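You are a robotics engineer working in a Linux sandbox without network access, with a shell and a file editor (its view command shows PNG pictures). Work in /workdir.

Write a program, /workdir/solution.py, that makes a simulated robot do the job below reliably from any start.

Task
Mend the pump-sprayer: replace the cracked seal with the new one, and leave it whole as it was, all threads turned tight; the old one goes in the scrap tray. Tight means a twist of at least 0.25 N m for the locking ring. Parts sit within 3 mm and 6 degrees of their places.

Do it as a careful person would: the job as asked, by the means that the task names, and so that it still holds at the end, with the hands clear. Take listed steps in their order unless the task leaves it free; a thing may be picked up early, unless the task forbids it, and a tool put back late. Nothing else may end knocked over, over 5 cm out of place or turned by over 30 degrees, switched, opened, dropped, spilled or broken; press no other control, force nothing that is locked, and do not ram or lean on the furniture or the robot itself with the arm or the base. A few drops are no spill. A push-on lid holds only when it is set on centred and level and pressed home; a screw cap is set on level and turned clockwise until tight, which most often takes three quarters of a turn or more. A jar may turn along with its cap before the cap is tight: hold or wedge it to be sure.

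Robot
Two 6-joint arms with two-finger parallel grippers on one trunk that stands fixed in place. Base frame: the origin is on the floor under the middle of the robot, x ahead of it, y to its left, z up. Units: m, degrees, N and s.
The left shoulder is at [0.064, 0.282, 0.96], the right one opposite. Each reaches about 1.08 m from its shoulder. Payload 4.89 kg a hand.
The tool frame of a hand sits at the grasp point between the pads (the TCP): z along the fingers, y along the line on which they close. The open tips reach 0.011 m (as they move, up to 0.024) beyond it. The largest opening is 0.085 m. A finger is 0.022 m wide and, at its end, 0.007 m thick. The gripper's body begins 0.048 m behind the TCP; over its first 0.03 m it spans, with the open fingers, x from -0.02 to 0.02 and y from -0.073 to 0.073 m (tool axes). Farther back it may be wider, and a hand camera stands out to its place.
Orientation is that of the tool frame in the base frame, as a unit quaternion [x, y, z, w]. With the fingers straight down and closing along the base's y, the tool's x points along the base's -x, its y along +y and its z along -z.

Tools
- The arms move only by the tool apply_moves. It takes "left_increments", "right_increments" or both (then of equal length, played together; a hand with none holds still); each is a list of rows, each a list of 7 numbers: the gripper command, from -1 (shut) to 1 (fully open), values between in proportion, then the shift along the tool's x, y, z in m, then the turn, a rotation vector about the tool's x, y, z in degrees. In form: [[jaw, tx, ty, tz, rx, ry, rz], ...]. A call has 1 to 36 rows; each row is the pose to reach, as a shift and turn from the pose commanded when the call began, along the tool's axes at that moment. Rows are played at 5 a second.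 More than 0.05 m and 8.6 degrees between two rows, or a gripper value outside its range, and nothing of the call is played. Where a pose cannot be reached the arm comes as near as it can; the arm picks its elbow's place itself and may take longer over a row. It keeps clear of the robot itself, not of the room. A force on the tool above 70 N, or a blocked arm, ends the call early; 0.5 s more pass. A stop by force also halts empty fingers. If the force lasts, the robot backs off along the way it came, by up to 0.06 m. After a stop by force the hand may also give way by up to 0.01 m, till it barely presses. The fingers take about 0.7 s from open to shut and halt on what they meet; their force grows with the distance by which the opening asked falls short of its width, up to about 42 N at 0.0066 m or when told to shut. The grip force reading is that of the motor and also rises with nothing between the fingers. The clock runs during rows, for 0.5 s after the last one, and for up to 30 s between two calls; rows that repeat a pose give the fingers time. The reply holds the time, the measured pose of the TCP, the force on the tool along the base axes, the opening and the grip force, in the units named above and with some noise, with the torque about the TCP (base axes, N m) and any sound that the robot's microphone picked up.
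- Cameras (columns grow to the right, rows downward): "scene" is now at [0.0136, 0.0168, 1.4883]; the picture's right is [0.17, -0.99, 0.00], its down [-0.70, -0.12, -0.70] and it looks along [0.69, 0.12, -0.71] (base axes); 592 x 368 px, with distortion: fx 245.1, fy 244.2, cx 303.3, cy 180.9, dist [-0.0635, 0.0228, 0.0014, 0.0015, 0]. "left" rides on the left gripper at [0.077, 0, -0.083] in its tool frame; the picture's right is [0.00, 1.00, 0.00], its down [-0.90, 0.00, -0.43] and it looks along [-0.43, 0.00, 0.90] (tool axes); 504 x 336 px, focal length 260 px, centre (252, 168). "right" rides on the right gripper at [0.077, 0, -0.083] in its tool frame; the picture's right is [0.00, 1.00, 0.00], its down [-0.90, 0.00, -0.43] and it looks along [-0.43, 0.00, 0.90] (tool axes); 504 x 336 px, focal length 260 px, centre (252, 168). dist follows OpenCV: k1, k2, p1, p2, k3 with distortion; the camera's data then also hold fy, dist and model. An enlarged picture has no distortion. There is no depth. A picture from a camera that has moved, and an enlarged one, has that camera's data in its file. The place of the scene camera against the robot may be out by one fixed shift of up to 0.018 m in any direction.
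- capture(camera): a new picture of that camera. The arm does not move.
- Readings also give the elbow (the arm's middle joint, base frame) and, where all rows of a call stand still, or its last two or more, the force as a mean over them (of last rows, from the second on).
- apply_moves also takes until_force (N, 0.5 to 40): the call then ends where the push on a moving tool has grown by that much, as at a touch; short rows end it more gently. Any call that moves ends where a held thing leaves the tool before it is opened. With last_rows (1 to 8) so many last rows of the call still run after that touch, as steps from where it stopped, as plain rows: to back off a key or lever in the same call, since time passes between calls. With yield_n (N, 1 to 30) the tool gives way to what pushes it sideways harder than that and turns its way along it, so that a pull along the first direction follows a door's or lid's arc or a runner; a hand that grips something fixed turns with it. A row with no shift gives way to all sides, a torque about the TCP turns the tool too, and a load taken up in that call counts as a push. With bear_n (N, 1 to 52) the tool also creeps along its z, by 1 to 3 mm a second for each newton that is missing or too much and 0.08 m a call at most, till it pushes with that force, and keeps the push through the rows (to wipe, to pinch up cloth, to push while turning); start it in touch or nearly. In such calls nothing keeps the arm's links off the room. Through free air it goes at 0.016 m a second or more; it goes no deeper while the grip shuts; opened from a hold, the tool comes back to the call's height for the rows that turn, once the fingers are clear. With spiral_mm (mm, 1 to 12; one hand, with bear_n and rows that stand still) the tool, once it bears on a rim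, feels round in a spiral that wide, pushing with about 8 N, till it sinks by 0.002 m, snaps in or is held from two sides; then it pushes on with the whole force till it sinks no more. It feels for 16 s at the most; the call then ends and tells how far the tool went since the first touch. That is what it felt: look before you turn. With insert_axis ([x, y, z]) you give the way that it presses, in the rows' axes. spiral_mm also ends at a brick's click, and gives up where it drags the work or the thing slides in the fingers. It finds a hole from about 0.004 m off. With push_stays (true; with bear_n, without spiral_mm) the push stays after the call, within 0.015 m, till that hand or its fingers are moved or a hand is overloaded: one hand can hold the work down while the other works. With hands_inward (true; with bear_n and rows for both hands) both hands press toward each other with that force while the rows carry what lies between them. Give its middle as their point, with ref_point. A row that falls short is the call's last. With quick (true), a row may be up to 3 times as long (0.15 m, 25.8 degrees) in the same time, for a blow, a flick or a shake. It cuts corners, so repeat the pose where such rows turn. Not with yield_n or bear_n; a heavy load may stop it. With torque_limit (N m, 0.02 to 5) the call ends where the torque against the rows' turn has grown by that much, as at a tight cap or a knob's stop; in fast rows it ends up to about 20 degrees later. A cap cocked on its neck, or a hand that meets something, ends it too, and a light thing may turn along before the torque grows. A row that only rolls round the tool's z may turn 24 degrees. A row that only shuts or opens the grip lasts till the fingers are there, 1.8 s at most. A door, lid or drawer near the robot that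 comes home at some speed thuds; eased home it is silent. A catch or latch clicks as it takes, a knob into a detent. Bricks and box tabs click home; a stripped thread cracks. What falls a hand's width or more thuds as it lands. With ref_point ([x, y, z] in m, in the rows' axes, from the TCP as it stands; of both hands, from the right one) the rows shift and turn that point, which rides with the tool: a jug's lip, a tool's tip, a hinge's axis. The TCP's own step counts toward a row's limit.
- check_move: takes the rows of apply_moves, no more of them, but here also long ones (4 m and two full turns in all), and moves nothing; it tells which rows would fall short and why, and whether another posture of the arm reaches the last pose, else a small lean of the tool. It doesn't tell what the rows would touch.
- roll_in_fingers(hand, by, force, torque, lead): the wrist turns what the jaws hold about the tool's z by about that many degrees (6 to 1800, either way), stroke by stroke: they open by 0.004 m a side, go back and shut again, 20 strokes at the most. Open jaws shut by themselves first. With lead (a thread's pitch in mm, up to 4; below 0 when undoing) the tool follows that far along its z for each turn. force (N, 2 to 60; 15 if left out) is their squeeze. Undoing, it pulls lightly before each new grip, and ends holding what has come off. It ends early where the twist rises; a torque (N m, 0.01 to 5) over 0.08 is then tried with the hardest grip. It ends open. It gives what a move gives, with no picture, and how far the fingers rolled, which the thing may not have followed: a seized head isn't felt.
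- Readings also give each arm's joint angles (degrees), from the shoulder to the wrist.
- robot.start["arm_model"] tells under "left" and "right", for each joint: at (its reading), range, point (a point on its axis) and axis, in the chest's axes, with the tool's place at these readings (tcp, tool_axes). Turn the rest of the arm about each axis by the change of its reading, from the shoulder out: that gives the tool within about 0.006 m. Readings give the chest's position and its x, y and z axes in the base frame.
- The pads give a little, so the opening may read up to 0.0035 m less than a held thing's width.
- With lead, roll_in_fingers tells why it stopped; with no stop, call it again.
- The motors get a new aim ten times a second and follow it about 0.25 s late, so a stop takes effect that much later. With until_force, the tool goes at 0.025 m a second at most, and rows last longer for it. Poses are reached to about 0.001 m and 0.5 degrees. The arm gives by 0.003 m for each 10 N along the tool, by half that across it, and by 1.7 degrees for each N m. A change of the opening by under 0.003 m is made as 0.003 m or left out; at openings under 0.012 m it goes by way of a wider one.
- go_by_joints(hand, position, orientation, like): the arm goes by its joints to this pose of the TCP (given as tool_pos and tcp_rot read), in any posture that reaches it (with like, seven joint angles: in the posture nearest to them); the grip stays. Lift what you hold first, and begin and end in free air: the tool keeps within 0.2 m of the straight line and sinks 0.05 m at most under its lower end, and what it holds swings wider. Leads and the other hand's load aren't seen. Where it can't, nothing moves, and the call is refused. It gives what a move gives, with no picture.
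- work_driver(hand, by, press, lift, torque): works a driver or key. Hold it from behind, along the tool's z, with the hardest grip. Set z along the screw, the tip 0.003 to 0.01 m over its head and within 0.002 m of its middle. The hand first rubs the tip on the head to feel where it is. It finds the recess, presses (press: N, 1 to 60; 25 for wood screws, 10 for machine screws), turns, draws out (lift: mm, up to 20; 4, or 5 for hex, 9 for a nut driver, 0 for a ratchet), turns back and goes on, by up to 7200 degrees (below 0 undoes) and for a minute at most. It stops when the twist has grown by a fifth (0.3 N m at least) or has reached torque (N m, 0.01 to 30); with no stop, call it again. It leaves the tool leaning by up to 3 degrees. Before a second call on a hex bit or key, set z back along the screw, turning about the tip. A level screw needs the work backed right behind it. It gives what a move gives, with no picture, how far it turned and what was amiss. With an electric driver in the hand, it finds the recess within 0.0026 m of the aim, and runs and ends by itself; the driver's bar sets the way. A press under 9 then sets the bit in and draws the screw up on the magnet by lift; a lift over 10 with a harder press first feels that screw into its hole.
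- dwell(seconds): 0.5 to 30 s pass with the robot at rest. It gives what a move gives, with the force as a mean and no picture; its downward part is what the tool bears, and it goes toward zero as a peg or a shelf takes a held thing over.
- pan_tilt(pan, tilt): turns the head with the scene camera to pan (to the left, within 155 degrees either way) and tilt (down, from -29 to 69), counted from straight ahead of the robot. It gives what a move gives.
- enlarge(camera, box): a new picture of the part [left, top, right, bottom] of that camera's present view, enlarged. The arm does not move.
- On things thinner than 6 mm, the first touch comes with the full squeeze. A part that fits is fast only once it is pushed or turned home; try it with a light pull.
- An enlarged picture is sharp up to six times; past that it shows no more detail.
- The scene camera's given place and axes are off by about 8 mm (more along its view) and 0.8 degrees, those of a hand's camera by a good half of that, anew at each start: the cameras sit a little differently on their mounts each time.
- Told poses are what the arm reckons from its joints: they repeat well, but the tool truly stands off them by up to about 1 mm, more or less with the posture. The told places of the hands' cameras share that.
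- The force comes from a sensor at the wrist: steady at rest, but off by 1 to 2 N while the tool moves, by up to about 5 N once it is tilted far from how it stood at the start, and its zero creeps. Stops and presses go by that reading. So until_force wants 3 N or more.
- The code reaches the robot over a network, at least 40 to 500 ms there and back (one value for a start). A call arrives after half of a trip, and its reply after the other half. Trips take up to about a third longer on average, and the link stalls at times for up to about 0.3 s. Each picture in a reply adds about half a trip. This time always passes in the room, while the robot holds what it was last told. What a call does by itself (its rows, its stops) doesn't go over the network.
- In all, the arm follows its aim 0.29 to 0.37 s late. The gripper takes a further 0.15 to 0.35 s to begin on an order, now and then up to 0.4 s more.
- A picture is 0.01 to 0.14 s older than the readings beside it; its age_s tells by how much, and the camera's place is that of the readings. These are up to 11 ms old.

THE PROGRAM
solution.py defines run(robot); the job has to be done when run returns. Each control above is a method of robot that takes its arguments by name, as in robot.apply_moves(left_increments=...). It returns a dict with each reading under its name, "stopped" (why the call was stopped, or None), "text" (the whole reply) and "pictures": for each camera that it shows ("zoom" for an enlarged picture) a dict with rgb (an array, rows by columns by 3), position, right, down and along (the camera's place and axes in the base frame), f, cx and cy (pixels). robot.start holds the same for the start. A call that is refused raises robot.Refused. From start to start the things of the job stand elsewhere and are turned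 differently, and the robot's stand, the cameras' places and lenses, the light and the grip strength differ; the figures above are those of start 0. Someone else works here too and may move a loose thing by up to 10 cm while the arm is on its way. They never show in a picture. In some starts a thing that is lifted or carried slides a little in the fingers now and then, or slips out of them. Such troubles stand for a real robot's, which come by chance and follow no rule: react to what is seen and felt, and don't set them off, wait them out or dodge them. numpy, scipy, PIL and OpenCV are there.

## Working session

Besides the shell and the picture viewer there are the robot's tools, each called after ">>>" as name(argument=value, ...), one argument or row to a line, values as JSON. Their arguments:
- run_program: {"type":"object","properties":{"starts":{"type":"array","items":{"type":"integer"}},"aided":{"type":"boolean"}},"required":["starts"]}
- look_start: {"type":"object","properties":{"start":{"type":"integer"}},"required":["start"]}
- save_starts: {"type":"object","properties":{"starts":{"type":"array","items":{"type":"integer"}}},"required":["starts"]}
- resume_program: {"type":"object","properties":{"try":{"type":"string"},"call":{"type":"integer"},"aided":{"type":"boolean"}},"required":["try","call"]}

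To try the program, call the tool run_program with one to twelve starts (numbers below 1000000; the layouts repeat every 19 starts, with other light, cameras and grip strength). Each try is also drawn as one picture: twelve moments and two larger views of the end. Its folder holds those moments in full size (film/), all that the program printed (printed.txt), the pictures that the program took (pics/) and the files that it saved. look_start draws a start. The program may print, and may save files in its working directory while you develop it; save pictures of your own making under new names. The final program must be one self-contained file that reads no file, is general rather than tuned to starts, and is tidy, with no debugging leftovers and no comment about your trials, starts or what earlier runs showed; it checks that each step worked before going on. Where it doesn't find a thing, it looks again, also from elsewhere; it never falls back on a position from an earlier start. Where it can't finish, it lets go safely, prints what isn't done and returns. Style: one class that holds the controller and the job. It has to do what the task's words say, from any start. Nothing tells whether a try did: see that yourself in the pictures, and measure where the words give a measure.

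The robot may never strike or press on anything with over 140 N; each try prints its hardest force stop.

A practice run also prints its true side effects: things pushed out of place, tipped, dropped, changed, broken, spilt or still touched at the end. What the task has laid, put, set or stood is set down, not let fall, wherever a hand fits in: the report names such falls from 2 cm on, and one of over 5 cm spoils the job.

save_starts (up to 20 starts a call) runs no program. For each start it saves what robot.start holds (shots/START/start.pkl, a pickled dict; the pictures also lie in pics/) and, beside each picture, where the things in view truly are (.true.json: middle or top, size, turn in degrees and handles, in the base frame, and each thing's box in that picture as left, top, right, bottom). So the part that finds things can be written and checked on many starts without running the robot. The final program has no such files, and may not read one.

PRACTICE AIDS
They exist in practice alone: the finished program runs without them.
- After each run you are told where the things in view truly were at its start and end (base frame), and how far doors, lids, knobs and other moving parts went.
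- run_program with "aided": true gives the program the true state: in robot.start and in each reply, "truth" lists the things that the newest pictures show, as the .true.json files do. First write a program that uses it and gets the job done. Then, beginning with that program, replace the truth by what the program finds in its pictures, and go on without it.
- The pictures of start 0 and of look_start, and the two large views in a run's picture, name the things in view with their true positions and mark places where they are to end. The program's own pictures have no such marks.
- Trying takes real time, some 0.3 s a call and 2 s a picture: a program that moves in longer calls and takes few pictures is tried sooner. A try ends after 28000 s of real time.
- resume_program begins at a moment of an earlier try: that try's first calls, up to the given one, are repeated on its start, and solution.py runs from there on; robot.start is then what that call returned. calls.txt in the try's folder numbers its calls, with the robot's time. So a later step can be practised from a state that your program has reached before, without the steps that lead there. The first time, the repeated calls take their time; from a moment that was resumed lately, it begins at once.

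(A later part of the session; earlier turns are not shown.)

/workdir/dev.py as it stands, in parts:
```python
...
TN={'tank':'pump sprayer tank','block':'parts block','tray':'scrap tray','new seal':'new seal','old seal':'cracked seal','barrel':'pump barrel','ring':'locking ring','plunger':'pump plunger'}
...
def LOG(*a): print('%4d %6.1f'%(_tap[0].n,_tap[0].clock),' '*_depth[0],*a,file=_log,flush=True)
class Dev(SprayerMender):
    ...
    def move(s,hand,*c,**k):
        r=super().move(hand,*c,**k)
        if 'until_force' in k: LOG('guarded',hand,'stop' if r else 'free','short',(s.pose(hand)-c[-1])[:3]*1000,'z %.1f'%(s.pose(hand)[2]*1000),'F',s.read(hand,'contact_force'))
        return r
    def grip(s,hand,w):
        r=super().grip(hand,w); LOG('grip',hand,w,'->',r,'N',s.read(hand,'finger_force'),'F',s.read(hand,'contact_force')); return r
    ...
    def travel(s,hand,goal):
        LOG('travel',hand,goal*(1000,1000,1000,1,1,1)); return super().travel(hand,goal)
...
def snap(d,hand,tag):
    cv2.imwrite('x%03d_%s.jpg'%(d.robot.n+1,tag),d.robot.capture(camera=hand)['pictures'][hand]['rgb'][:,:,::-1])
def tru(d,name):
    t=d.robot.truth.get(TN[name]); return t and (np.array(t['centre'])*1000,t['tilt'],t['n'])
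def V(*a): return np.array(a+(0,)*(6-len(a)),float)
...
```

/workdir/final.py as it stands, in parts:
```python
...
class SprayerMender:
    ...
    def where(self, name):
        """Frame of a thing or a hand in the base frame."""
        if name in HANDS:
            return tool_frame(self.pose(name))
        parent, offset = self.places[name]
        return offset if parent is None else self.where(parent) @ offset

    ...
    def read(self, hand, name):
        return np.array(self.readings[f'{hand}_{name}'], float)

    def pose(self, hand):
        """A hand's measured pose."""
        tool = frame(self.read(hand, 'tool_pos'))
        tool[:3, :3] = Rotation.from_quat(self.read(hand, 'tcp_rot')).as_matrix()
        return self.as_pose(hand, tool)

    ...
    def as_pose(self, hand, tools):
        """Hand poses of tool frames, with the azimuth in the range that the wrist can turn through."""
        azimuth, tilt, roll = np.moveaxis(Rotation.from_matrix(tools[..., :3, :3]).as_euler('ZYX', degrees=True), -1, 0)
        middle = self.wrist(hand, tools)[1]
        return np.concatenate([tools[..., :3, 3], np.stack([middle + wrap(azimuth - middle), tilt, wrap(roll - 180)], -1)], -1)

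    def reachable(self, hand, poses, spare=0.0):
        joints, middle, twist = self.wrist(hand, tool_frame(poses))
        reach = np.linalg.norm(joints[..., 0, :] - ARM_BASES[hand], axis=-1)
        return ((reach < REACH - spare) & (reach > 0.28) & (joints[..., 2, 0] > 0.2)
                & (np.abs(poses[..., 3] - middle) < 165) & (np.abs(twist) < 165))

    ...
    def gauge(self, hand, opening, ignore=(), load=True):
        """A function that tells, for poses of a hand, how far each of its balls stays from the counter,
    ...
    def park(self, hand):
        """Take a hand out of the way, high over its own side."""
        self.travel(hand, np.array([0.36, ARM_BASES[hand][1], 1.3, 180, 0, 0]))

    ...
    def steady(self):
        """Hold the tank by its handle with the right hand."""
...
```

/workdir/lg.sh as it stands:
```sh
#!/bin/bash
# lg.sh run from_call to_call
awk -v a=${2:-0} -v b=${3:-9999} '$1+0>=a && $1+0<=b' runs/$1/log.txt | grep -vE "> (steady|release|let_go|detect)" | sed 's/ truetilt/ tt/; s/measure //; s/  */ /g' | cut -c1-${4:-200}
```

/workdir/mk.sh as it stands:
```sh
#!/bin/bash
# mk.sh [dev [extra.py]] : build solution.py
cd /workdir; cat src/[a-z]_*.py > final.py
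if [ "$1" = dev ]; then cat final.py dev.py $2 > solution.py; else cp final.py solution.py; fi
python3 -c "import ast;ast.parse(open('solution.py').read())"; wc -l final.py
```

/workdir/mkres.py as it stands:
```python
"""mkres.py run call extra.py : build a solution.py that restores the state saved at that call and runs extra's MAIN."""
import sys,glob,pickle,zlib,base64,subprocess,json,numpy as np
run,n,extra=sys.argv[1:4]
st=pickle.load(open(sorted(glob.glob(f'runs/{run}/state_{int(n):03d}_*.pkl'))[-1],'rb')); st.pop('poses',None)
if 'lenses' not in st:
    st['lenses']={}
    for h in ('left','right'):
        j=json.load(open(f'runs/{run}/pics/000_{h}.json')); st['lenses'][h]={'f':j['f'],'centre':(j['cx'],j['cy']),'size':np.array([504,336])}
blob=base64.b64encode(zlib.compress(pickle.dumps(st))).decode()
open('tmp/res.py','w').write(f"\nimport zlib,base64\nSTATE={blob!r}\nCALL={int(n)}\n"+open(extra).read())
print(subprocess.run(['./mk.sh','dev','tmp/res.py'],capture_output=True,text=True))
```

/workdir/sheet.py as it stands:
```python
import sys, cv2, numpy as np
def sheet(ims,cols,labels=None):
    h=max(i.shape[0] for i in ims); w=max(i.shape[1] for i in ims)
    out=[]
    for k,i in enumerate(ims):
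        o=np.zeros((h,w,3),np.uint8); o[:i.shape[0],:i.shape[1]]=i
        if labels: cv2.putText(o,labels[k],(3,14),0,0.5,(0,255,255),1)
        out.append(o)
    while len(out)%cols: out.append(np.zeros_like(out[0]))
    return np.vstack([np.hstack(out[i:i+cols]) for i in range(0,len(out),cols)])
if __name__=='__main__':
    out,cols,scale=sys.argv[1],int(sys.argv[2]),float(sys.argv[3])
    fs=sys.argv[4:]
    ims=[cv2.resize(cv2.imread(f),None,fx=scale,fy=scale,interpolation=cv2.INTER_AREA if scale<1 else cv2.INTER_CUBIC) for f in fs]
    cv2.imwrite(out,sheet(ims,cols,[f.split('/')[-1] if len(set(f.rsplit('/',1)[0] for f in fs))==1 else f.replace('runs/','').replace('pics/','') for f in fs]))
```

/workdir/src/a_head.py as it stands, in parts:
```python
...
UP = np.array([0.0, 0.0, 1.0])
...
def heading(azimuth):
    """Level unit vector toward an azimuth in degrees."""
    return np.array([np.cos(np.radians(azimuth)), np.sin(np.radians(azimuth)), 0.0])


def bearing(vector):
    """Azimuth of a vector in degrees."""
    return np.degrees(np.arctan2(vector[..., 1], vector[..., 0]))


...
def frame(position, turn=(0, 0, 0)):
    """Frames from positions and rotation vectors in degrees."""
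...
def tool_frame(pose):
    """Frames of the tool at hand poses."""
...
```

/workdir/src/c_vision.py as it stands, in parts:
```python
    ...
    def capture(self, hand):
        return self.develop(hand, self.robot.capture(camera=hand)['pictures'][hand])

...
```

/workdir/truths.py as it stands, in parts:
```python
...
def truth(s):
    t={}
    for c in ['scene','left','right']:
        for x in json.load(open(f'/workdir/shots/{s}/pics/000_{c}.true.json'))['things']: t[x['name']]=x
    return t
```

View /workdir/tmp/a.png

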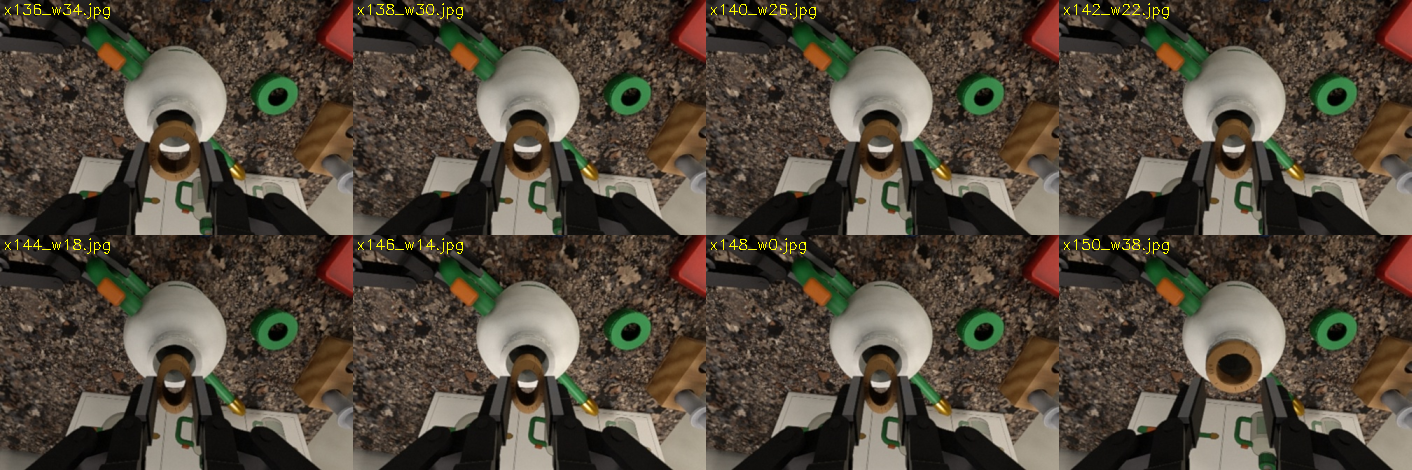

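```bash
cd /workdir; cat > tmp/x2.py <<'E'
def MAIN(d):
    h='left'; d.steady(); d.park(h); snap(d,h,'p')
    c=np.array([0.492,-0.024,0.925]); out=(c-d.where('tank')[:3,3])*(1,1,0); az=bearing(out)%360; out=heading(az)
    d.places.pop('new seal')
    T=tool_frame(np.r_[c+out*0.008+UP*0.003,az,30,0])@frame(-UP*0.012)
    P=d.as_pose(h,T); R=d.as_pose(h,T@frame(-UP*0.05)); d.openings[h]=0.058
    LOG(d.gauge(h,0.058)(P[None])*1000, d.reachable(h,np.array([P,R])))
    d.travel(h,R); snap(d,h,'a'); LOG(tru(d,'new seal'))
    d.move(h,P,step=0.004,until_force=6); snap(d,h,'b'); LOG(tru(d,'new seal'))
    d.grip(h,0.026); snap(d,h,'c'); LOG(tru(d,'new seal'))
    for k in range(1,12):
        st=d.move(h,P+np.r_[out*0.004*k,0,0,0],step=0.002,until_force=25); snap(d,h,'d'); LOG(k,tru(d,'new seal'),tru(d,'tank'),d.read(h,'contact_force'),d.read('right','contact_force'),d.read(h,'gripper_width')*1000,d.read(h,'finger_force'))
        if st: break
E
python3 mkres.py 021_start3 144 tmp/x2.py
```

```text
CompletedProcess(args=['./mk.sh', 'dev', 'tmp/res.py'], returncode=0, stdout='1356 final.py\n', stderr='')
```

>>> resume_program(
  try="021_start3",
  call=144,
  aided=true,
)

```text
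start 3: the program ran to its end; ended at 425 s after 33 calls; force stops 0; side effects: ps tank is still touched; picture: runs/023_start3/film.png
truly, at the start (base frame, m): pump sprayer tank middle [0.624, -0.054, 0.985], turned 14.0 degrees; new seal middle [0.649, -0.105, 0.92], turned 150.0 degrees; pump barrel middle [0.621, -0.055, 1.036], turned 14.0 degrees; pump plunger middle [0.62, -0.054, 1.069], turned 17.0 degrees; locking ring middle [0.621, -0.055, 1.061], turned 14.0 degrees; scrap top [0.4, 0.054, 0.914], turned -28.0 degrees; scrap tray middle [0.4, 0.054, 0.922], turned -28.0 degrees; parts block middle [0.497, 0.186, 0.935], turned -45.0 degrees
truly, at the end (base frame, m): pump sprayer tank middle [0.528, -0.011, 0.986], turned -80.0 degrees; new seal middle [0.475, -0.03, 0.927], turned 55.0 degrees; locking ring middle [0.67, 0.063, 0.925], turned -60.0 degrees; cracked seal middle [0.401, 0.053, 0.921], turned -59.0 degrees; scrap top [0.4, 0.055, 0.914], turned -29.0 degrees; scrap tray middle [0.4, 0.055, 0.922], turned -29.0 degrees; parts block middle [0.497, 0.186, 0.935], turned -45.0 degrees; leaflet middle [0.793, 0.217, 1.043], turned -45.0 degrees; sink unit cupboard door middle [0.516, -0.124, 0.515], turned to 0.0 degrees (shut 0.0, open 94.0)
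truly, parts that move: sink unit cupboard door turns from 0 (shut) to 94 (open) degrees: 0 at the start, 0 to 0 on the way, 0 at the end
ile "solution.py", line 1452, in MAIN
    st=d.move(h,P+np.r_[out*0.004*k,0,0,0],step=0.002,until_force=25); snap(d,h,'d'); LOG(k,tru(d,'new seal'),tru(d,'tank'),d.read(h,'contact_force'),d.read('right','contact_force'),d.read(h,'gripper_width')*1000,d.read(h,'finger_force'))
  File "solution.py", line 1398, in move
    r=super().move(hand,*c,**k)
  File "solution.py", line 727, in move
    raise RuntimeError(f'the {hand} hand was stopped: {stopped}')
RuntimeError: the left hand was stopped: stopped in row 4 (left hand): the held thing left the tool; the commanded pose is now the measured one
```

```bash
cd /workdir; ./lg.sh 023_start3 144 190 | grep -E "grip|array|!!|guard"; cd runs/023_start3; python3 ../../sheet.py /workdir/tmp/a.png 4 0.7 x*_[abcd].jpg
```

```text
 149 384.9 guarded right free short [-0.1 -0.4 0.5] z 992.1 F [-1.2 -0.2 0.9]
 150 387.3 grip right 0.0 -> 0.0176 N 26.8 F [-0.5 0.4 0.9]
 154 398.9 (array([493., -23., 926.]), 5, 154)
 155 402.9 guarded left free short [-0. 0.2 0.1] z 938.5 F [-0.9 1.7 1.6]
 156 402.9 (array([493., -23., 926.]), 4, 156)
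 157 405.3 grip left 0.026 -> 0.0448 N 27.1 F [-3.9 1. 2.1]
 158 405.3 (array([492., -24., 926.]), 5, 158)
 159 407.1 guarded left free short [2.6 0.7 0.1] z 938.5 F [2.8 3.4 1.3]
 160 407.1 1 (array([492., -24., 926.]), 5, 160) (array([548., -14., 985.]), 0, 160) [2.8 3.4 1.3] [-1.6 -2.7 2.7] 44.8 27.0
 161 409.3 guarded left free short [ 1.4 -0.2 0.5] z 938.9 F [9.4 3.8 0.9]
 162 409.3 2 (array([487., -26., 926.]), 5, 162) (array([543., -14., 985.]), 0, 162) [9.4 3.8 0.9] [-7.2 -4. 4.6] 44.8 26.5
 163 411.3 guarded left free short [ 0.1 -0.6 0.8] z 939.2 F [8.8 0.1 1.6]
 164 411.3 3 (array([483., -27., 927.]), 5, 164) (array([539., -13., 985.]), 0, 164) [8.8 0.1 1.6] [-8.2 -1.3 2.7] 44.8 27.1
 165 413.3 guarded left free short [-0.2 -1.1 0.7] z 939.1 F [10.3 -2.1 3. ]
 166 413.3 4 (array([480., -29., 926.]), 5, 166) (array([535., -12., 985.]), 0, 166) [10.3 -2.1 3. ] [-8. 1.2 2.7] 44.5 26.6
 167 415.1 guarded left free short [ 1.3 -0.3 0.4] z 938.8 F [13.4 -6.1 4.4]
 168 415.1 5 (array([478., -29., 926.]), 5, 168) (array([532., -11., 985.]), 0, 168) [13.4 -6.1 4.4] [-10. 4. 2.8] 44.5 27.3
 169 417.1 guarded left free short [ 1. -0.7 0.8] z 939.2 F [16.8 -7.9 5.4]
 170 417.1 6 (array([475., -30., 927.]), 5, 170) (array([528., -11., 985.]), 1, 170) [16.8 -7.9 5.4] [-12.7 5.8 2.7] 44.0 26.9
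 171 419.1 guarded left free short [ 1. -0.4 1.1] z 939.5 F [20.2 -9.6 6.6]
 172 419.1 7 (array([471., -30., 927.]), 5, 172) (array([525., -10., 986.]), 1, 172) [20.2 -9.6 6.6] [-16.2 8.4 2.8] 44.0 26.8
 173 421.2 guarded left free short [ 0.9 -1.1 0.8] z 939.2 F [ 23.7 -10.8 9.4]
 174 421.2 8 (array([468., -32., 927.]), 6, 174) (array([521., -10., 986.]), 1, 174) [ 23.7 -10.8 9.4] [-17.6 9.3 2.2] 43.7 27.0
 175 423.2 guarded left free short [ 0.8 -0.1 0.8] z 939.2 F [ 26.4 -13.9 9. ]
 176 423.2 9 (array([466., -32., 928.]), 6, 176) (array([519., -10., 986.]), 2, 176) [ 26.4 -13.9 9. ] [-20.8 10.8 0.8] 43.7 27.1
 177 424.9 !! apply_moves ['stopped in row 4 (left hand): the held thing left the tool; the commanded pose is now the measured one']
```

View /workdir/tmp/a.png

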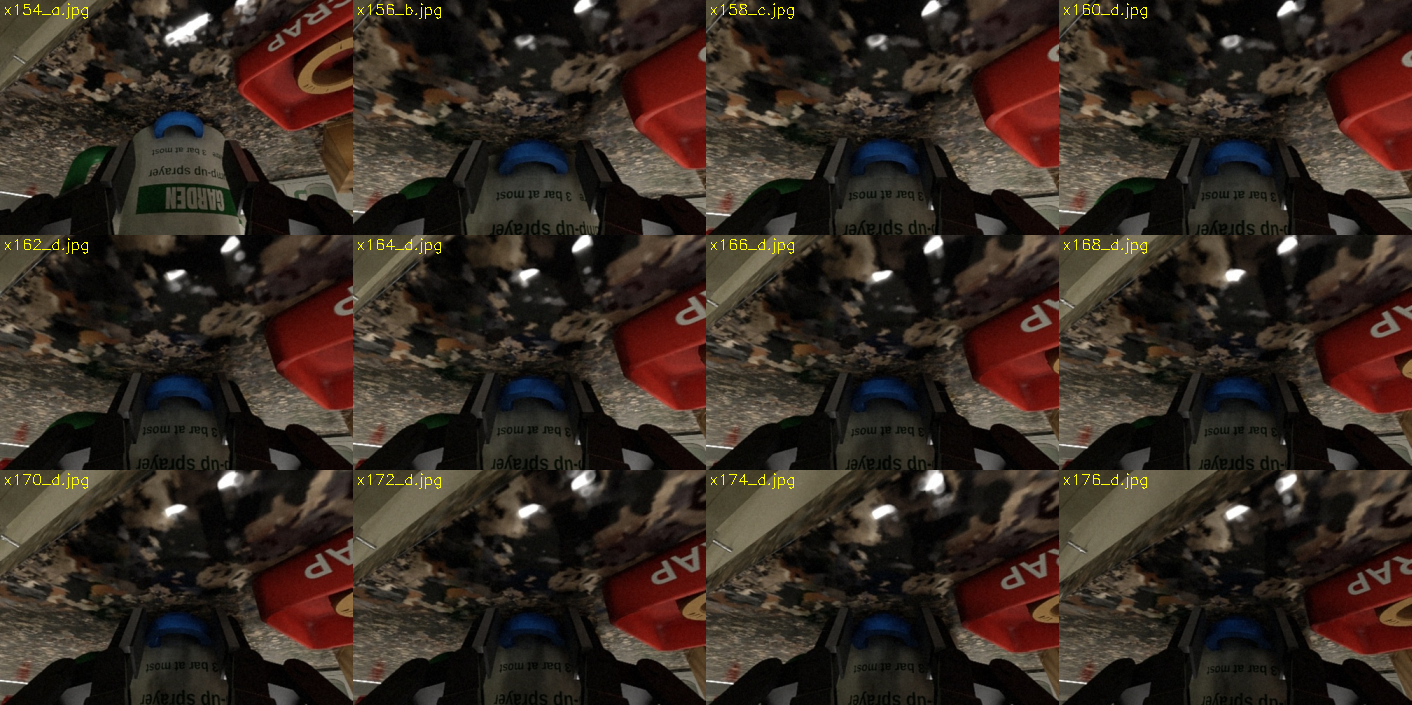

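```bash
cd /workdir; cat > tmp/x2.py <<'E'
def MAIN(d):
    h='left'; d.steady(); d.park(h)
    c=np.array([0.492,-0.024,0.925]); out=(c-d.where('tank')[:3,3])*(1,1,0); az=bearing(out)%360; out=heading(az)
    d.places.pop('new seal')
    T=tool_frame(np.r_[c+out*0.006+UP*0.003,az,30,0])@frame(-UP*0.012)
    P=d.as_pose(h,T); R=d.as_pose(h,T@frame(-UP*0.05)); d.openings[h]=0.058
    d.travel(h,R); d.move(h,P,step=0.004,until_force=6); d.grip(h,0.0)
    def rec(tag):
        snap(d,h,tag); s=d.robot.truth[TN['new seal']]; t=d.robot.truth[TN['tank']]; ax=np.array(t['centre'])-heading(t['yaw'])*.0035; r=np.array(s['centre'])-ax
        LOG(tag,'r %.1f z %.1f tilt %s yaw %s | tank tilt %s'%(np.hypot(*r[:2])*1000,s['centre'][2]*1000,s['tilt'],s['yaw']-t['yaw'],t['tilt']),'F',d.read(h,'contact_force'),'T',d.read(h,'ft_torque').tolist(),'w',d.read(h,'gripper_width')*1000,d.read(h,'finger_force'),'tcp',d.pose(h)*(1000,1000,1000,1,1,1))
    rec('g')
    for k in range(1,14):
        st=d.move(h,P+V(0,0,0.004*k if k<4 else 0.012+0.01*(k-3)),step=0.002,until_force=10); rec('up')
        if st or abs(d.read(h,'contact_force')[2])>12: break
E
python3 mkres.py 021_start3 144 tmp/x2.py
```

```text
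CompletedProcess(args=['./mk.sh', 'dev', 'tmp/res.py'], returncode=0, stdout='1356 final.py\n', stderr='')
```

>>> resume_program(
  try="021_start3",
  call=144,
  aided=true,
)

```text
start 3: the program ran to its end; ended at 411 s after 17 calls; force stops 0; side effects: ps seal is still touched; ps tank is still touched; picture: runs/024_start3/film.png
truly, at the start (base frame, m): pump sprayer tank middle [0.624, -0.054, 0.985], turned 14.0 degrees; new seal middle [0.649, -0.105, 0.92], turned 150.0 degrees; pump barrel middle [0.621, -0.055, 1.036], turned 14.0 degrees; pump plunger middle [0.62, -0.054, 1.069], turned 17.0 degrees; locking ring middle [0.621, -0.055, 1.061], turned 14.0 degrees; scrap top [0.4, 0.054, 0.914], turned -28.0 degrees; scrap tray middle [0.4, 0.054, 0.922], turned -28.0 degrees; parts block middle [0.497, 0.186, 0.935], turned -45.0 degrees
truly, at the end (base frame, m): pump sprayer tank middle [0.549, -0.015, 0.994], turned -90.0 degrees; new seal middle [0.491, -0.023, 0.936], turned 44.0 degrees; locking ring middle [0.67, 0.063, 0.925], turned -60.0 degrees; cracked seal middle [0.401, 0.053, 0.921], turned -59.0 degrees; scrap top [0.401, 0.055, 0.914], turned -28.0 degrees; scrap tray middle [0.401, 0.055, 0.922], turned -28.0 degrees; parts block middle [0.497, 0.186, 0.935], turned -45.0 degrees; leaflet middle [0.793, 0.217, 1.043], turned -45.0 degrees; sink unit cupboard door middle [0.516, -0.124, 0.515], turned to 0.0 degrees (shut 0.0, open 94.0)
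truly, parts that move: sink unit cupboard door turns from 0 (shut) to 94 (open) degrees: 0 at the start, 0 to 0 on the way, 0 at the end
```

```bash
cd /workdir; ./lg.sh 024_start3 144 290 | grep -E "tilt|!!"
```

```text
 155 404.7 g r 57.9 z 926.0 tilt 5 yaw 135.0 | tank tilt 0 F [-0.4 1.6 1.9] T [0.14, 0.17, -0.17] w 44.8 26.7 tcp [480. -26.6 938.7 193.4 30.2 -0.4]
 157 406.5 up r 57.7 z 927.0 tilt 5 yaw 135.0 | tank tilt 0 F [-3.3 3. -4.2] T [0.21, 0.09, -0.13] w 44.8 26.7 tcp [480.5 -26.9 939.5 193.6 29.7 -0.2]
 159 408.8 up r 58.4 z 931.0 tilt 5 yaw 135.0 | tank tilt 1 F [ -2.5 4.1 -11. ] T [0.26, 0.26, -0.12] w 44.8 26.5 tcp [480.7 -25.7 944.1 193.7 29.8 -0.1]
 161 411.0 up r 59.1 z 936.0 tilt 6 yaw 134.0 | tank tilt 3 F [ -3.8 8.3 -12.2] T [0.21, 0.2, 0.06] w 45.1 26.4 tcp [479.5 -26. 950. 194.1 30.1 -0.5]
```

```bash
cd /workdir; cat > tmp/x2.py <<'E'
def MAIN(d):
    h='left'; d.steady(); d.park(h)
    c=np.array([0.492,-0.024,0.925]); out=(c-d.where('tank')[:3,3])*(1,1,0); az=bearing(out)%360; out=heading(az)
    d.places.pop('new seal')
    T=tool_frame(np.r_[c+out*0.006+UP*0.003,az,30,0])@frame(-UP*0.012)
    P=d.as_pose(h,T); R=d.as_pose(h,T@frame(-UP*0.05)); d.openings[h]=0.058
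    d.travel(h,R); d.move(h,P,step=0.004,until_force=6); d.grip(h,0.0)
    def rec(tag):
        snap(d,h,tag); s=d.robot.truth[TN['new seal']]; t=d.robot.truth[TN['tank']]; ax=np.array(t['centre'])-heading(t['yaw'])*.0035; r=np.array(s['centre'])-ax
        LOG(tag,'r %.1f z %.1f tilt %s yaw %s | tank tilt %s'%(np.hypot(*r[:2])*1000,s['centre'][2]*1000,s['tilt'],s['yaw']-t['yaw'],t['tilt']),'F',d.read(h,'contact_force'),'T',d.read(h,'ft_torque').tolist(),'w',d.read(h,'gripper_width')*1000,d.read(h,'finger_force'),'tcp',d.pose(h)*(1000,1000,1000,1,1,1))
    rec('g')
    d.move(h,P+np.r_[out*0.026,0,0,0],step=0.002); rec('pull')
    for k in range(4):
        d.readings=d.robot.dwell(seconds=25); rec('dwell')
    d.move(h,P,step=0.002); rec('back')
    G=frame(c)
    for ax,name in ((out,'radial'),(UP,'vertical'),(np.cross(UP,out),'tangential')):
        for a in (8,-8,0):
            try: d.move(h,d.as_pose(h,frame(c,ax*a)@frame(-c)@T),step=0.002)
            except RuntimeError as e: LOG(e)
            rec(name+str(a))
E
python3 mkres.py 021_start3 144 tmp/x2.py
```

```text
CompletedProcess(args=['./mk.sh', 'dev', 'tmp/res.py'], returncode=0, stdout='1356 final.py\n', stderr='')
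```

>>> resume_program(
  try="021_start3",
  call=144,
  aided=true,
)

```text
start 3: the program ran to its end; ended at 533 s after 41 calls; force stops 0; side effects: ps seal is still touched; ps tank is still touched; picture: runs/025_start3/film.png
truly, at the start (base frame, m): pump sprayer tank middle [0.624, -0.054, 0.985], turned 14.0 degrees; new seal middle [0.649, -0.105, 0.92], turned 150.0 degrees; pump barrel middle [0.621, -0.055, 1.036], turned 14.0 degrees; pump plunger middle [0.62, -0.054, 1.069], turned 17.0 degrees; locking ring middle [0.621, -0.055, 1.061], turned 14.0 degrees; scrap top [0.4, 0.054, 0.914], turned -28.0 degrees; scrap tray middle [0.4, 0.054, 0.922], turned -28.0 degrees; parts block middle [0.497, 0.186, 0.935], turned -45.0 degrees
truly, at the end (base frame, m): pump sprayer tank middle [0.547, -0.012, 0.985], turned -89.0 degrees; new seal middle [0.492, -0.024, 0.926], turned 46.0 degrees; locking ring middle [0.67, 0.063, 0.925], turned -60.0 degrees; cracked seal middle [0.401, 0.053, 0.921], turned -59.0 degrees; scrap top [0.401, 0.055, 0.914], turned -28.0 degrees; scrap tray middle [0.401, 0.055, 0.922], turned -28.0 degrees; parts block middle [0.497, 0.186, 0.935], turned -45.0 degrees; leaflet middle [0.793, 0.217, 1.043], turned -45.0 degrees; sink unit cupboard door middle [0.516, -0.124, 0.515], turned to 0.0 degrees (shut 0.0, open 94.0)
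truly, parts that move: sink unit cupboard door turns from 0 (shut) to 94 (open) degrees: 0 at the start, 0 to 0 on the way, 0 at the end
```

```bash
cd /workdir; ./lg.sh 025_start3 144 290 | grep -E "tilt|!!"; cat > tmp/x3.py <<'E'
def MAIN(d):
    for k in (0.5,2,4,8,16,30,30,30):
        d.robot.dwell(seconds=k); d.robot.capture(camera='scene'); LOG(d.robot.truth.get('new seal'),d.robot.truth.get(TN['tank']))
E
./mk.sh dev tmp/x3.py
```

```text
 155 404.5 g r 58.9 z 926.0 tilt 5 yaw 135.0 | tank tilt 0 F [-2.5 0.7 1.5] T [0.25, 0.18, -0.18] w 44.8 26.7 tcp [479.7 -26.6 938.7 194.3 30.1 -0.3]
 157 408.5 pull r 57.7 z 927.0 tilt 5 yaw 135.0 | tank tilt 1 F [ 9.5 -2.1 1.3] T [-0.02, -0.07, -0.2] w 44.5 24.9 tcp [459.3 -33.9 939.5 194.8 30.4 0.4]
 159 434.4 dwell r 58.0 z 927.0 tilt 5 yaw 135.0 | tank tilt 1 F [ 5.5 -3.3 2.6] T [-0.14, -0.06, -0.19] w 44.0 24.1 tcp [458.2 -34.9 939.8 194.8 30.2 0.5]
 161 460.2 dwell r 58.3 z 927.0 tilt 5 yaw 135.0 | tank tilt 1 F [ 4.7 -2.7 2.2] T [-0.17, -0.08, -0.23] w 44.0 24.2 tcp [457.8 -34.8 939.3 194.8 30.4 0.7]
 163 486.1 dwell r 58.7 z 926.0 tilt 5 yaw 135.0 | tank tilt 0 F [ 1.4 -2.1 1.6] T [-0.18, -0.14, -0.16] w 44.0 23.7 tcp [457.6 -34.6 939.2 194.7 30.4 0.7]
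 165 512.0 dwell r 57.8 z 926.0 tilt 6 yaw 136.0 | tank tilt 0 F [ 2.7 -0.8 1.3] T [-0.06, 0.09, -0.28] w 44.0 24.1 tcp [457.5 -34.4 939. 194.7 30.4 0.7]
 167 516.0 back r 55.6 z 926.0 tilt 7 yaw 135.0 | tank tilt 2 F [-13.2 3.5 3.2] T [-0.05, 0.06, -0.41] w 44.8 26.2 tcp [475.6 -27. 938.1 194. 29.6 -0.2]
 169 518.0 radial8 r 57.1 z 926.0 tilt 6 yaw 135.0 | tank tilt 1 F [-14.5 3. 3.4] T [0.36, 0.08, -0.19] w 45.6 26.7 tcp [479.4 -24. 938.5 198.8 29.8 8.3]
 171 520.0 radial-8 r 57.7 z 928.0 tilt 6 yaw 136.0 | tank tilt 1 F [-7.1 12.7 1.1] T [-0.77, -0.15, 0.04] w 45.1 27.2 tcp [483.3 -26.5 937.3 191.9 29.8 -6.9]
 173 521.8 radial0 r 57.9 z 926.0 tilt 5 yaw 135.0 | tank tilt 1 F [-1.9 13.2 0.6] T [0.16, -0.01, 0.01] w 45.1 26.6 tcp [482.4 -26. 937.2 193.4 30.1 -2.5]
 175 523.6 vertical8 r 56.9 z 926.0 tilt 6 yaw 136.0 | tank tilt 1 F [-4.9 8.5 -0.4] T [0.2, 0.23, -0.55] w 44.8 26.5 tcp [479.1 -30. 937.6 201. 29.8 0.3]
 177 525.6 vertical-8 r 57.9 z 927.0 tilt 5 yaw 135.0 | tank tilt 0 F [-5.9 9. -0.7] T [0.03, 0.05, 0.51] w 44.8 25.8 tcp [480.4 -24.8 938.3 188.9 30.2 0.5]
 179 527.4 vertical0 r 57.4 z 926.0 tilt 6 yaw 136.0 | tank tilt 1 F [-7.6 8.7 -2.9] T [-0.2, 0.12, -0.42] w 44.8 26.0 tcp [479.8 -27.7 938.1 193.1 29.9 0. ]
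 181 529.2 tangential8 r 57.3 z 926.0 tilt 6 yaw 135.0 | tank tilt 1 F [-6.6 9.4 0.9] T [-0.36, 0.06, -0.39] w 44.8 25.9 tcp [478.3 -28.2 936.6 194.6 37.6 -0. ]
 183 531.2 tangential-8 r 58.0 z 926.0 tilt 5 yaw 135.0 | tank tilt 0 F [-7.5 6.7 -0.7] T [-0.27, -0.08, -0.3] w 44.8 26.2 tcp [481.9 -26.4 939.8 194.4 22.3 0. ]
 185 533.0 tangential0 r 57.1 z 926.0 tilt 6 yaw 135.0 | tank tilt 0 F [-4.5 7.7 0.7] T [0.02, 0.18, -0.12] w 44.8 25.9 tcp [481.3 -26.9 938.3 194.9 30. -0.1]
1356 final.py
```

>>> run_program(
  starts=[3,17],
  aided=true,
)

```text
start 3: the program ran to its end; ended at 128 s after 16 calls; force stops 0; side effects: none; picture: runs/026_start3/film.png
truly, at the start (base frame, m): pump sprayer tank middle [0.624, -0.054, 0.985], turned 14.0 degrees; new seal middle [0.649, -0.105, 0.92], turned 150.0 degrees; pump barrel middle [0.621, -0.055, 1.036], turned 14.0 degrees; pump plunger middle [0.62, -0.054, 1.069], turned 17.0 degrees; locking ring middle [0.621, -0.055, 1.061], turned 14.0 degrees; scrap top [0.4, 0.054, 0.914], turned -28.0 degrees; scrap tray middle [0.4, 0.054, 0.922], turned -28.0 degrees; parts block middle [0.497, 0.186, 0.935], turned -45.0 degrees
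truly, at the end (base frame, m): pump sprayer tank middle [0.624, -0.054, 0.985], turned 14.0 degrees; new seal middle [0.649, -0.105, 0.92], turned 150.0 degrees; pump barrel middle [0.621, -0.055, 1.036], turned 14.0 degrees; pump plunger middle [0.62, -0.054, 1.069], turned 17.0 degrees; locking ring middle [0.621, -0.055, 1.061], turned 14.0 degrees; scrap top [0.4, 0.054, 0.914], turned -28.0 degrees; scrap tray middle [0.4, 0.054, 0.922], turned -28.0 degrees; parts block middle [0.497, 0.186, 0.935], turned -45.0 degrees

start 17: the program ran to its end; ended at 131 s after 16 calls; force stops 0; side effects: none; picture: runs/026_start17/film.png
truly, at the start (base frame, m): pump sprayer tank middle [0.646, -0.129, 0.985], turned -10.0 degrees; new seal middle [0.59, -0.135, 0.92], turned 149.0 degrees; pump barrel middle [0.642, -0.129, 1.036], turned -10.0 degrees; pump plunger middle [0.643, -0.129, 1.069], turned -10.0 degrees; locking ring middle [0.642, -0.129, 1.061], turned -10.0 degrees; scrap top [0.389, 0.066, 0.914], turned -62.0 degrees; scrap tray middle [0.389, 0.066, 0.922], turned -62.0 degrees; parts block middle [0.462, 0.221, 0.935], turned -45.0 degrees
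truly, at the end (base frame, m): pump sprayer tank middle [0.646, -0.129, 0.985], turned -10.0 degrees; new seal middle [0.59, -0.135, 0.92], turned 149.0 degrees; pump barrel middle [0.642, -0.129, 1.036], turned -10.0 degrees; pump plunger middle [0.643, -0.129, 1.069], turned -10.0 degrees; locking ring middle [0.642, -0.129, 1.061], turned -10.0 degrees; scrap top [0.389, 0.066, 0.914], turned -62.0 degrees; scrap tray middle [0.389, 0.066, 0.922], turned -62.0 degrees; parts block middle [0.462, 0.221, 0.935], turned -45.0 degrees
```

```bash
cd /workdir; for s in 3 17; do cut -c1-150 runs/026_start$s/log.txt; done; head -1 runs/026_start3/log.txt
```

```text
   2    1.2  {'name': 'new seal', 'centre': [0.649, -0.105, 0.92], 'size': [0.045, 0.045, 0.014], 'yaw': 150.0, 'tilt': 6, 'foot_top_z': [0.91, 0.93],
   4    4.1  {'name': 'new seal', 'centre': [0.649, -0.105, 0.92], 'size': [0.045, 0.045, 0.014], 'yaw': 150.0, 'tilt': 6, 'foot_top_z': [0.91, 0.93],
   6    9.0  {'name': 'new seal', 'centre': [0.649, -0.105, 0.92], 'size': [0.045, 0.045, 0.014], 'yaw': 150.0, 'tilt': 6, 'foot_top_z': [0.91, 0.93],
   8   17.9  {'name': 'new seal', 'centre': [0.649, -0.105, 0.92], 'size': [0.045, 0.045, 0.014], 'yaw': 150.0, 'tilt': 6, 'foot_top_z': [0.91, 0.93],
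  10   34.8  {'name': 'new seal', 'centre': [0.649, -0.105, 0.92], 'size': [0.045, 0.045, 0.014], 'yaw': 150.0, 'tilt': 6, 'foot_top_z': [0.91, 0.93],
  12   65.6  {'name': 'new seal', 'centre': [0.649, -0.105, 0.92], 'size': [0.045, 0.045, 0.014], 'yaw': 150.0, 'tilt': 6, 'foot_top_z': [0.91, 0.93],
  14   96.5  {'name': 'new seal', 'centre': [0.649, -0.105, 0.92], 'size': [0.045, 0.045, 0.014], 'yaw': 150.0, 'tilt': 6, 'foot_top_z': [0.91, 0.93],
  16  127.4  {'name': 'new seal', 'centre': [0.649, -0.105, 0.92], 'size': [0.045, 0.045, 0.014], 'yaw': 150.0, 'tilt': 6, 'foot_top_z': [0.91, 0.93],
  16  127.4  END cpu 1
   2    1.3  {'name': 'new seal', 'centre': [0.59, -0.135, 0.92], 'size': [0.045, 0.045, 0.014], 'yaw': 149.0, 'tilt': 10, 'foot_top_z': [0.908, 0.932
   4    4.6  {'name': 'new seal', 'centre': [0.59, -0.135, 0.92], 'size': [0.045, 0.045, 0.014], 'yaw': 149.0, 'tilt': 10, 'foot_top_z': [0.908, 0.932
   6    9.8  {'name': 'new seal', 'centre': [0.59, -0.135, 0.92], 'size': [0.045, 0.045, 0.014], 'yaw': 149.0, 'tilt': 10, 'foot_top_z': [0.908, 0.932
   8   19.1  {'name': 'new seal', 'centre': [0.59, -0.135, 0.92], 'size': [0.045, 0.045, 0.014], 'yaw': 149.0, 'tilt': 10, 'foot_top_z': [0.908, 0.932
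  10   36.4  {'name': 'new seal', 'centre': [0.59, -0.135, 0.92], 'size': [0.045, 0.045, 0.014], 'yaw': 149.0, 'tilt': 10, 'foot_top_z': [0.908, 0.932
  12   67.7  {'name': 'new seal', 'centre': [0.59, -0.135, 0.92], 'size': [0.045, 0.045, 0.014], 'yaw': 149.0, 'tilt': 10, 'foot_top_z': [0.908, 0.932
  14   99.0  {'name': 'new seal', 'centre': [0.59, -0.135, 0.92], 'size': [0.045, 0.045, 0.014], 'yaw': 149.0, 'tilt': 10, 'foot_top_z': [0.908, 0.932
  16  130.3  {'name': 'new seal', 'centre': [0.59, -0.135, 0.92], 'size': [0.045, 0.045, 0.014], 'yaw': 149.0, 'tilt': 10, 'foot_top_z': [0.908, 0.932
  16  130.3  END cpu 1
   2    1.2  {'name': 'new seal', 'centre': [0.649, -0.105, 0.92], 'size': [0.045, 0.045, 0.014], 'yaw': 150.0, 'tilt': 6, 'foot_top_z': [0.91, 0.93], 'n': 2} {'name': 'pump sprayer tank', 'centre': [0.624, -0.054, 0.985], 'size': [0.222, 0.11, 0.15], 'yaw': 14.0, 'tilt': 0, 'foot_top_z': [0.91, 1.06], 'n': 2}
```

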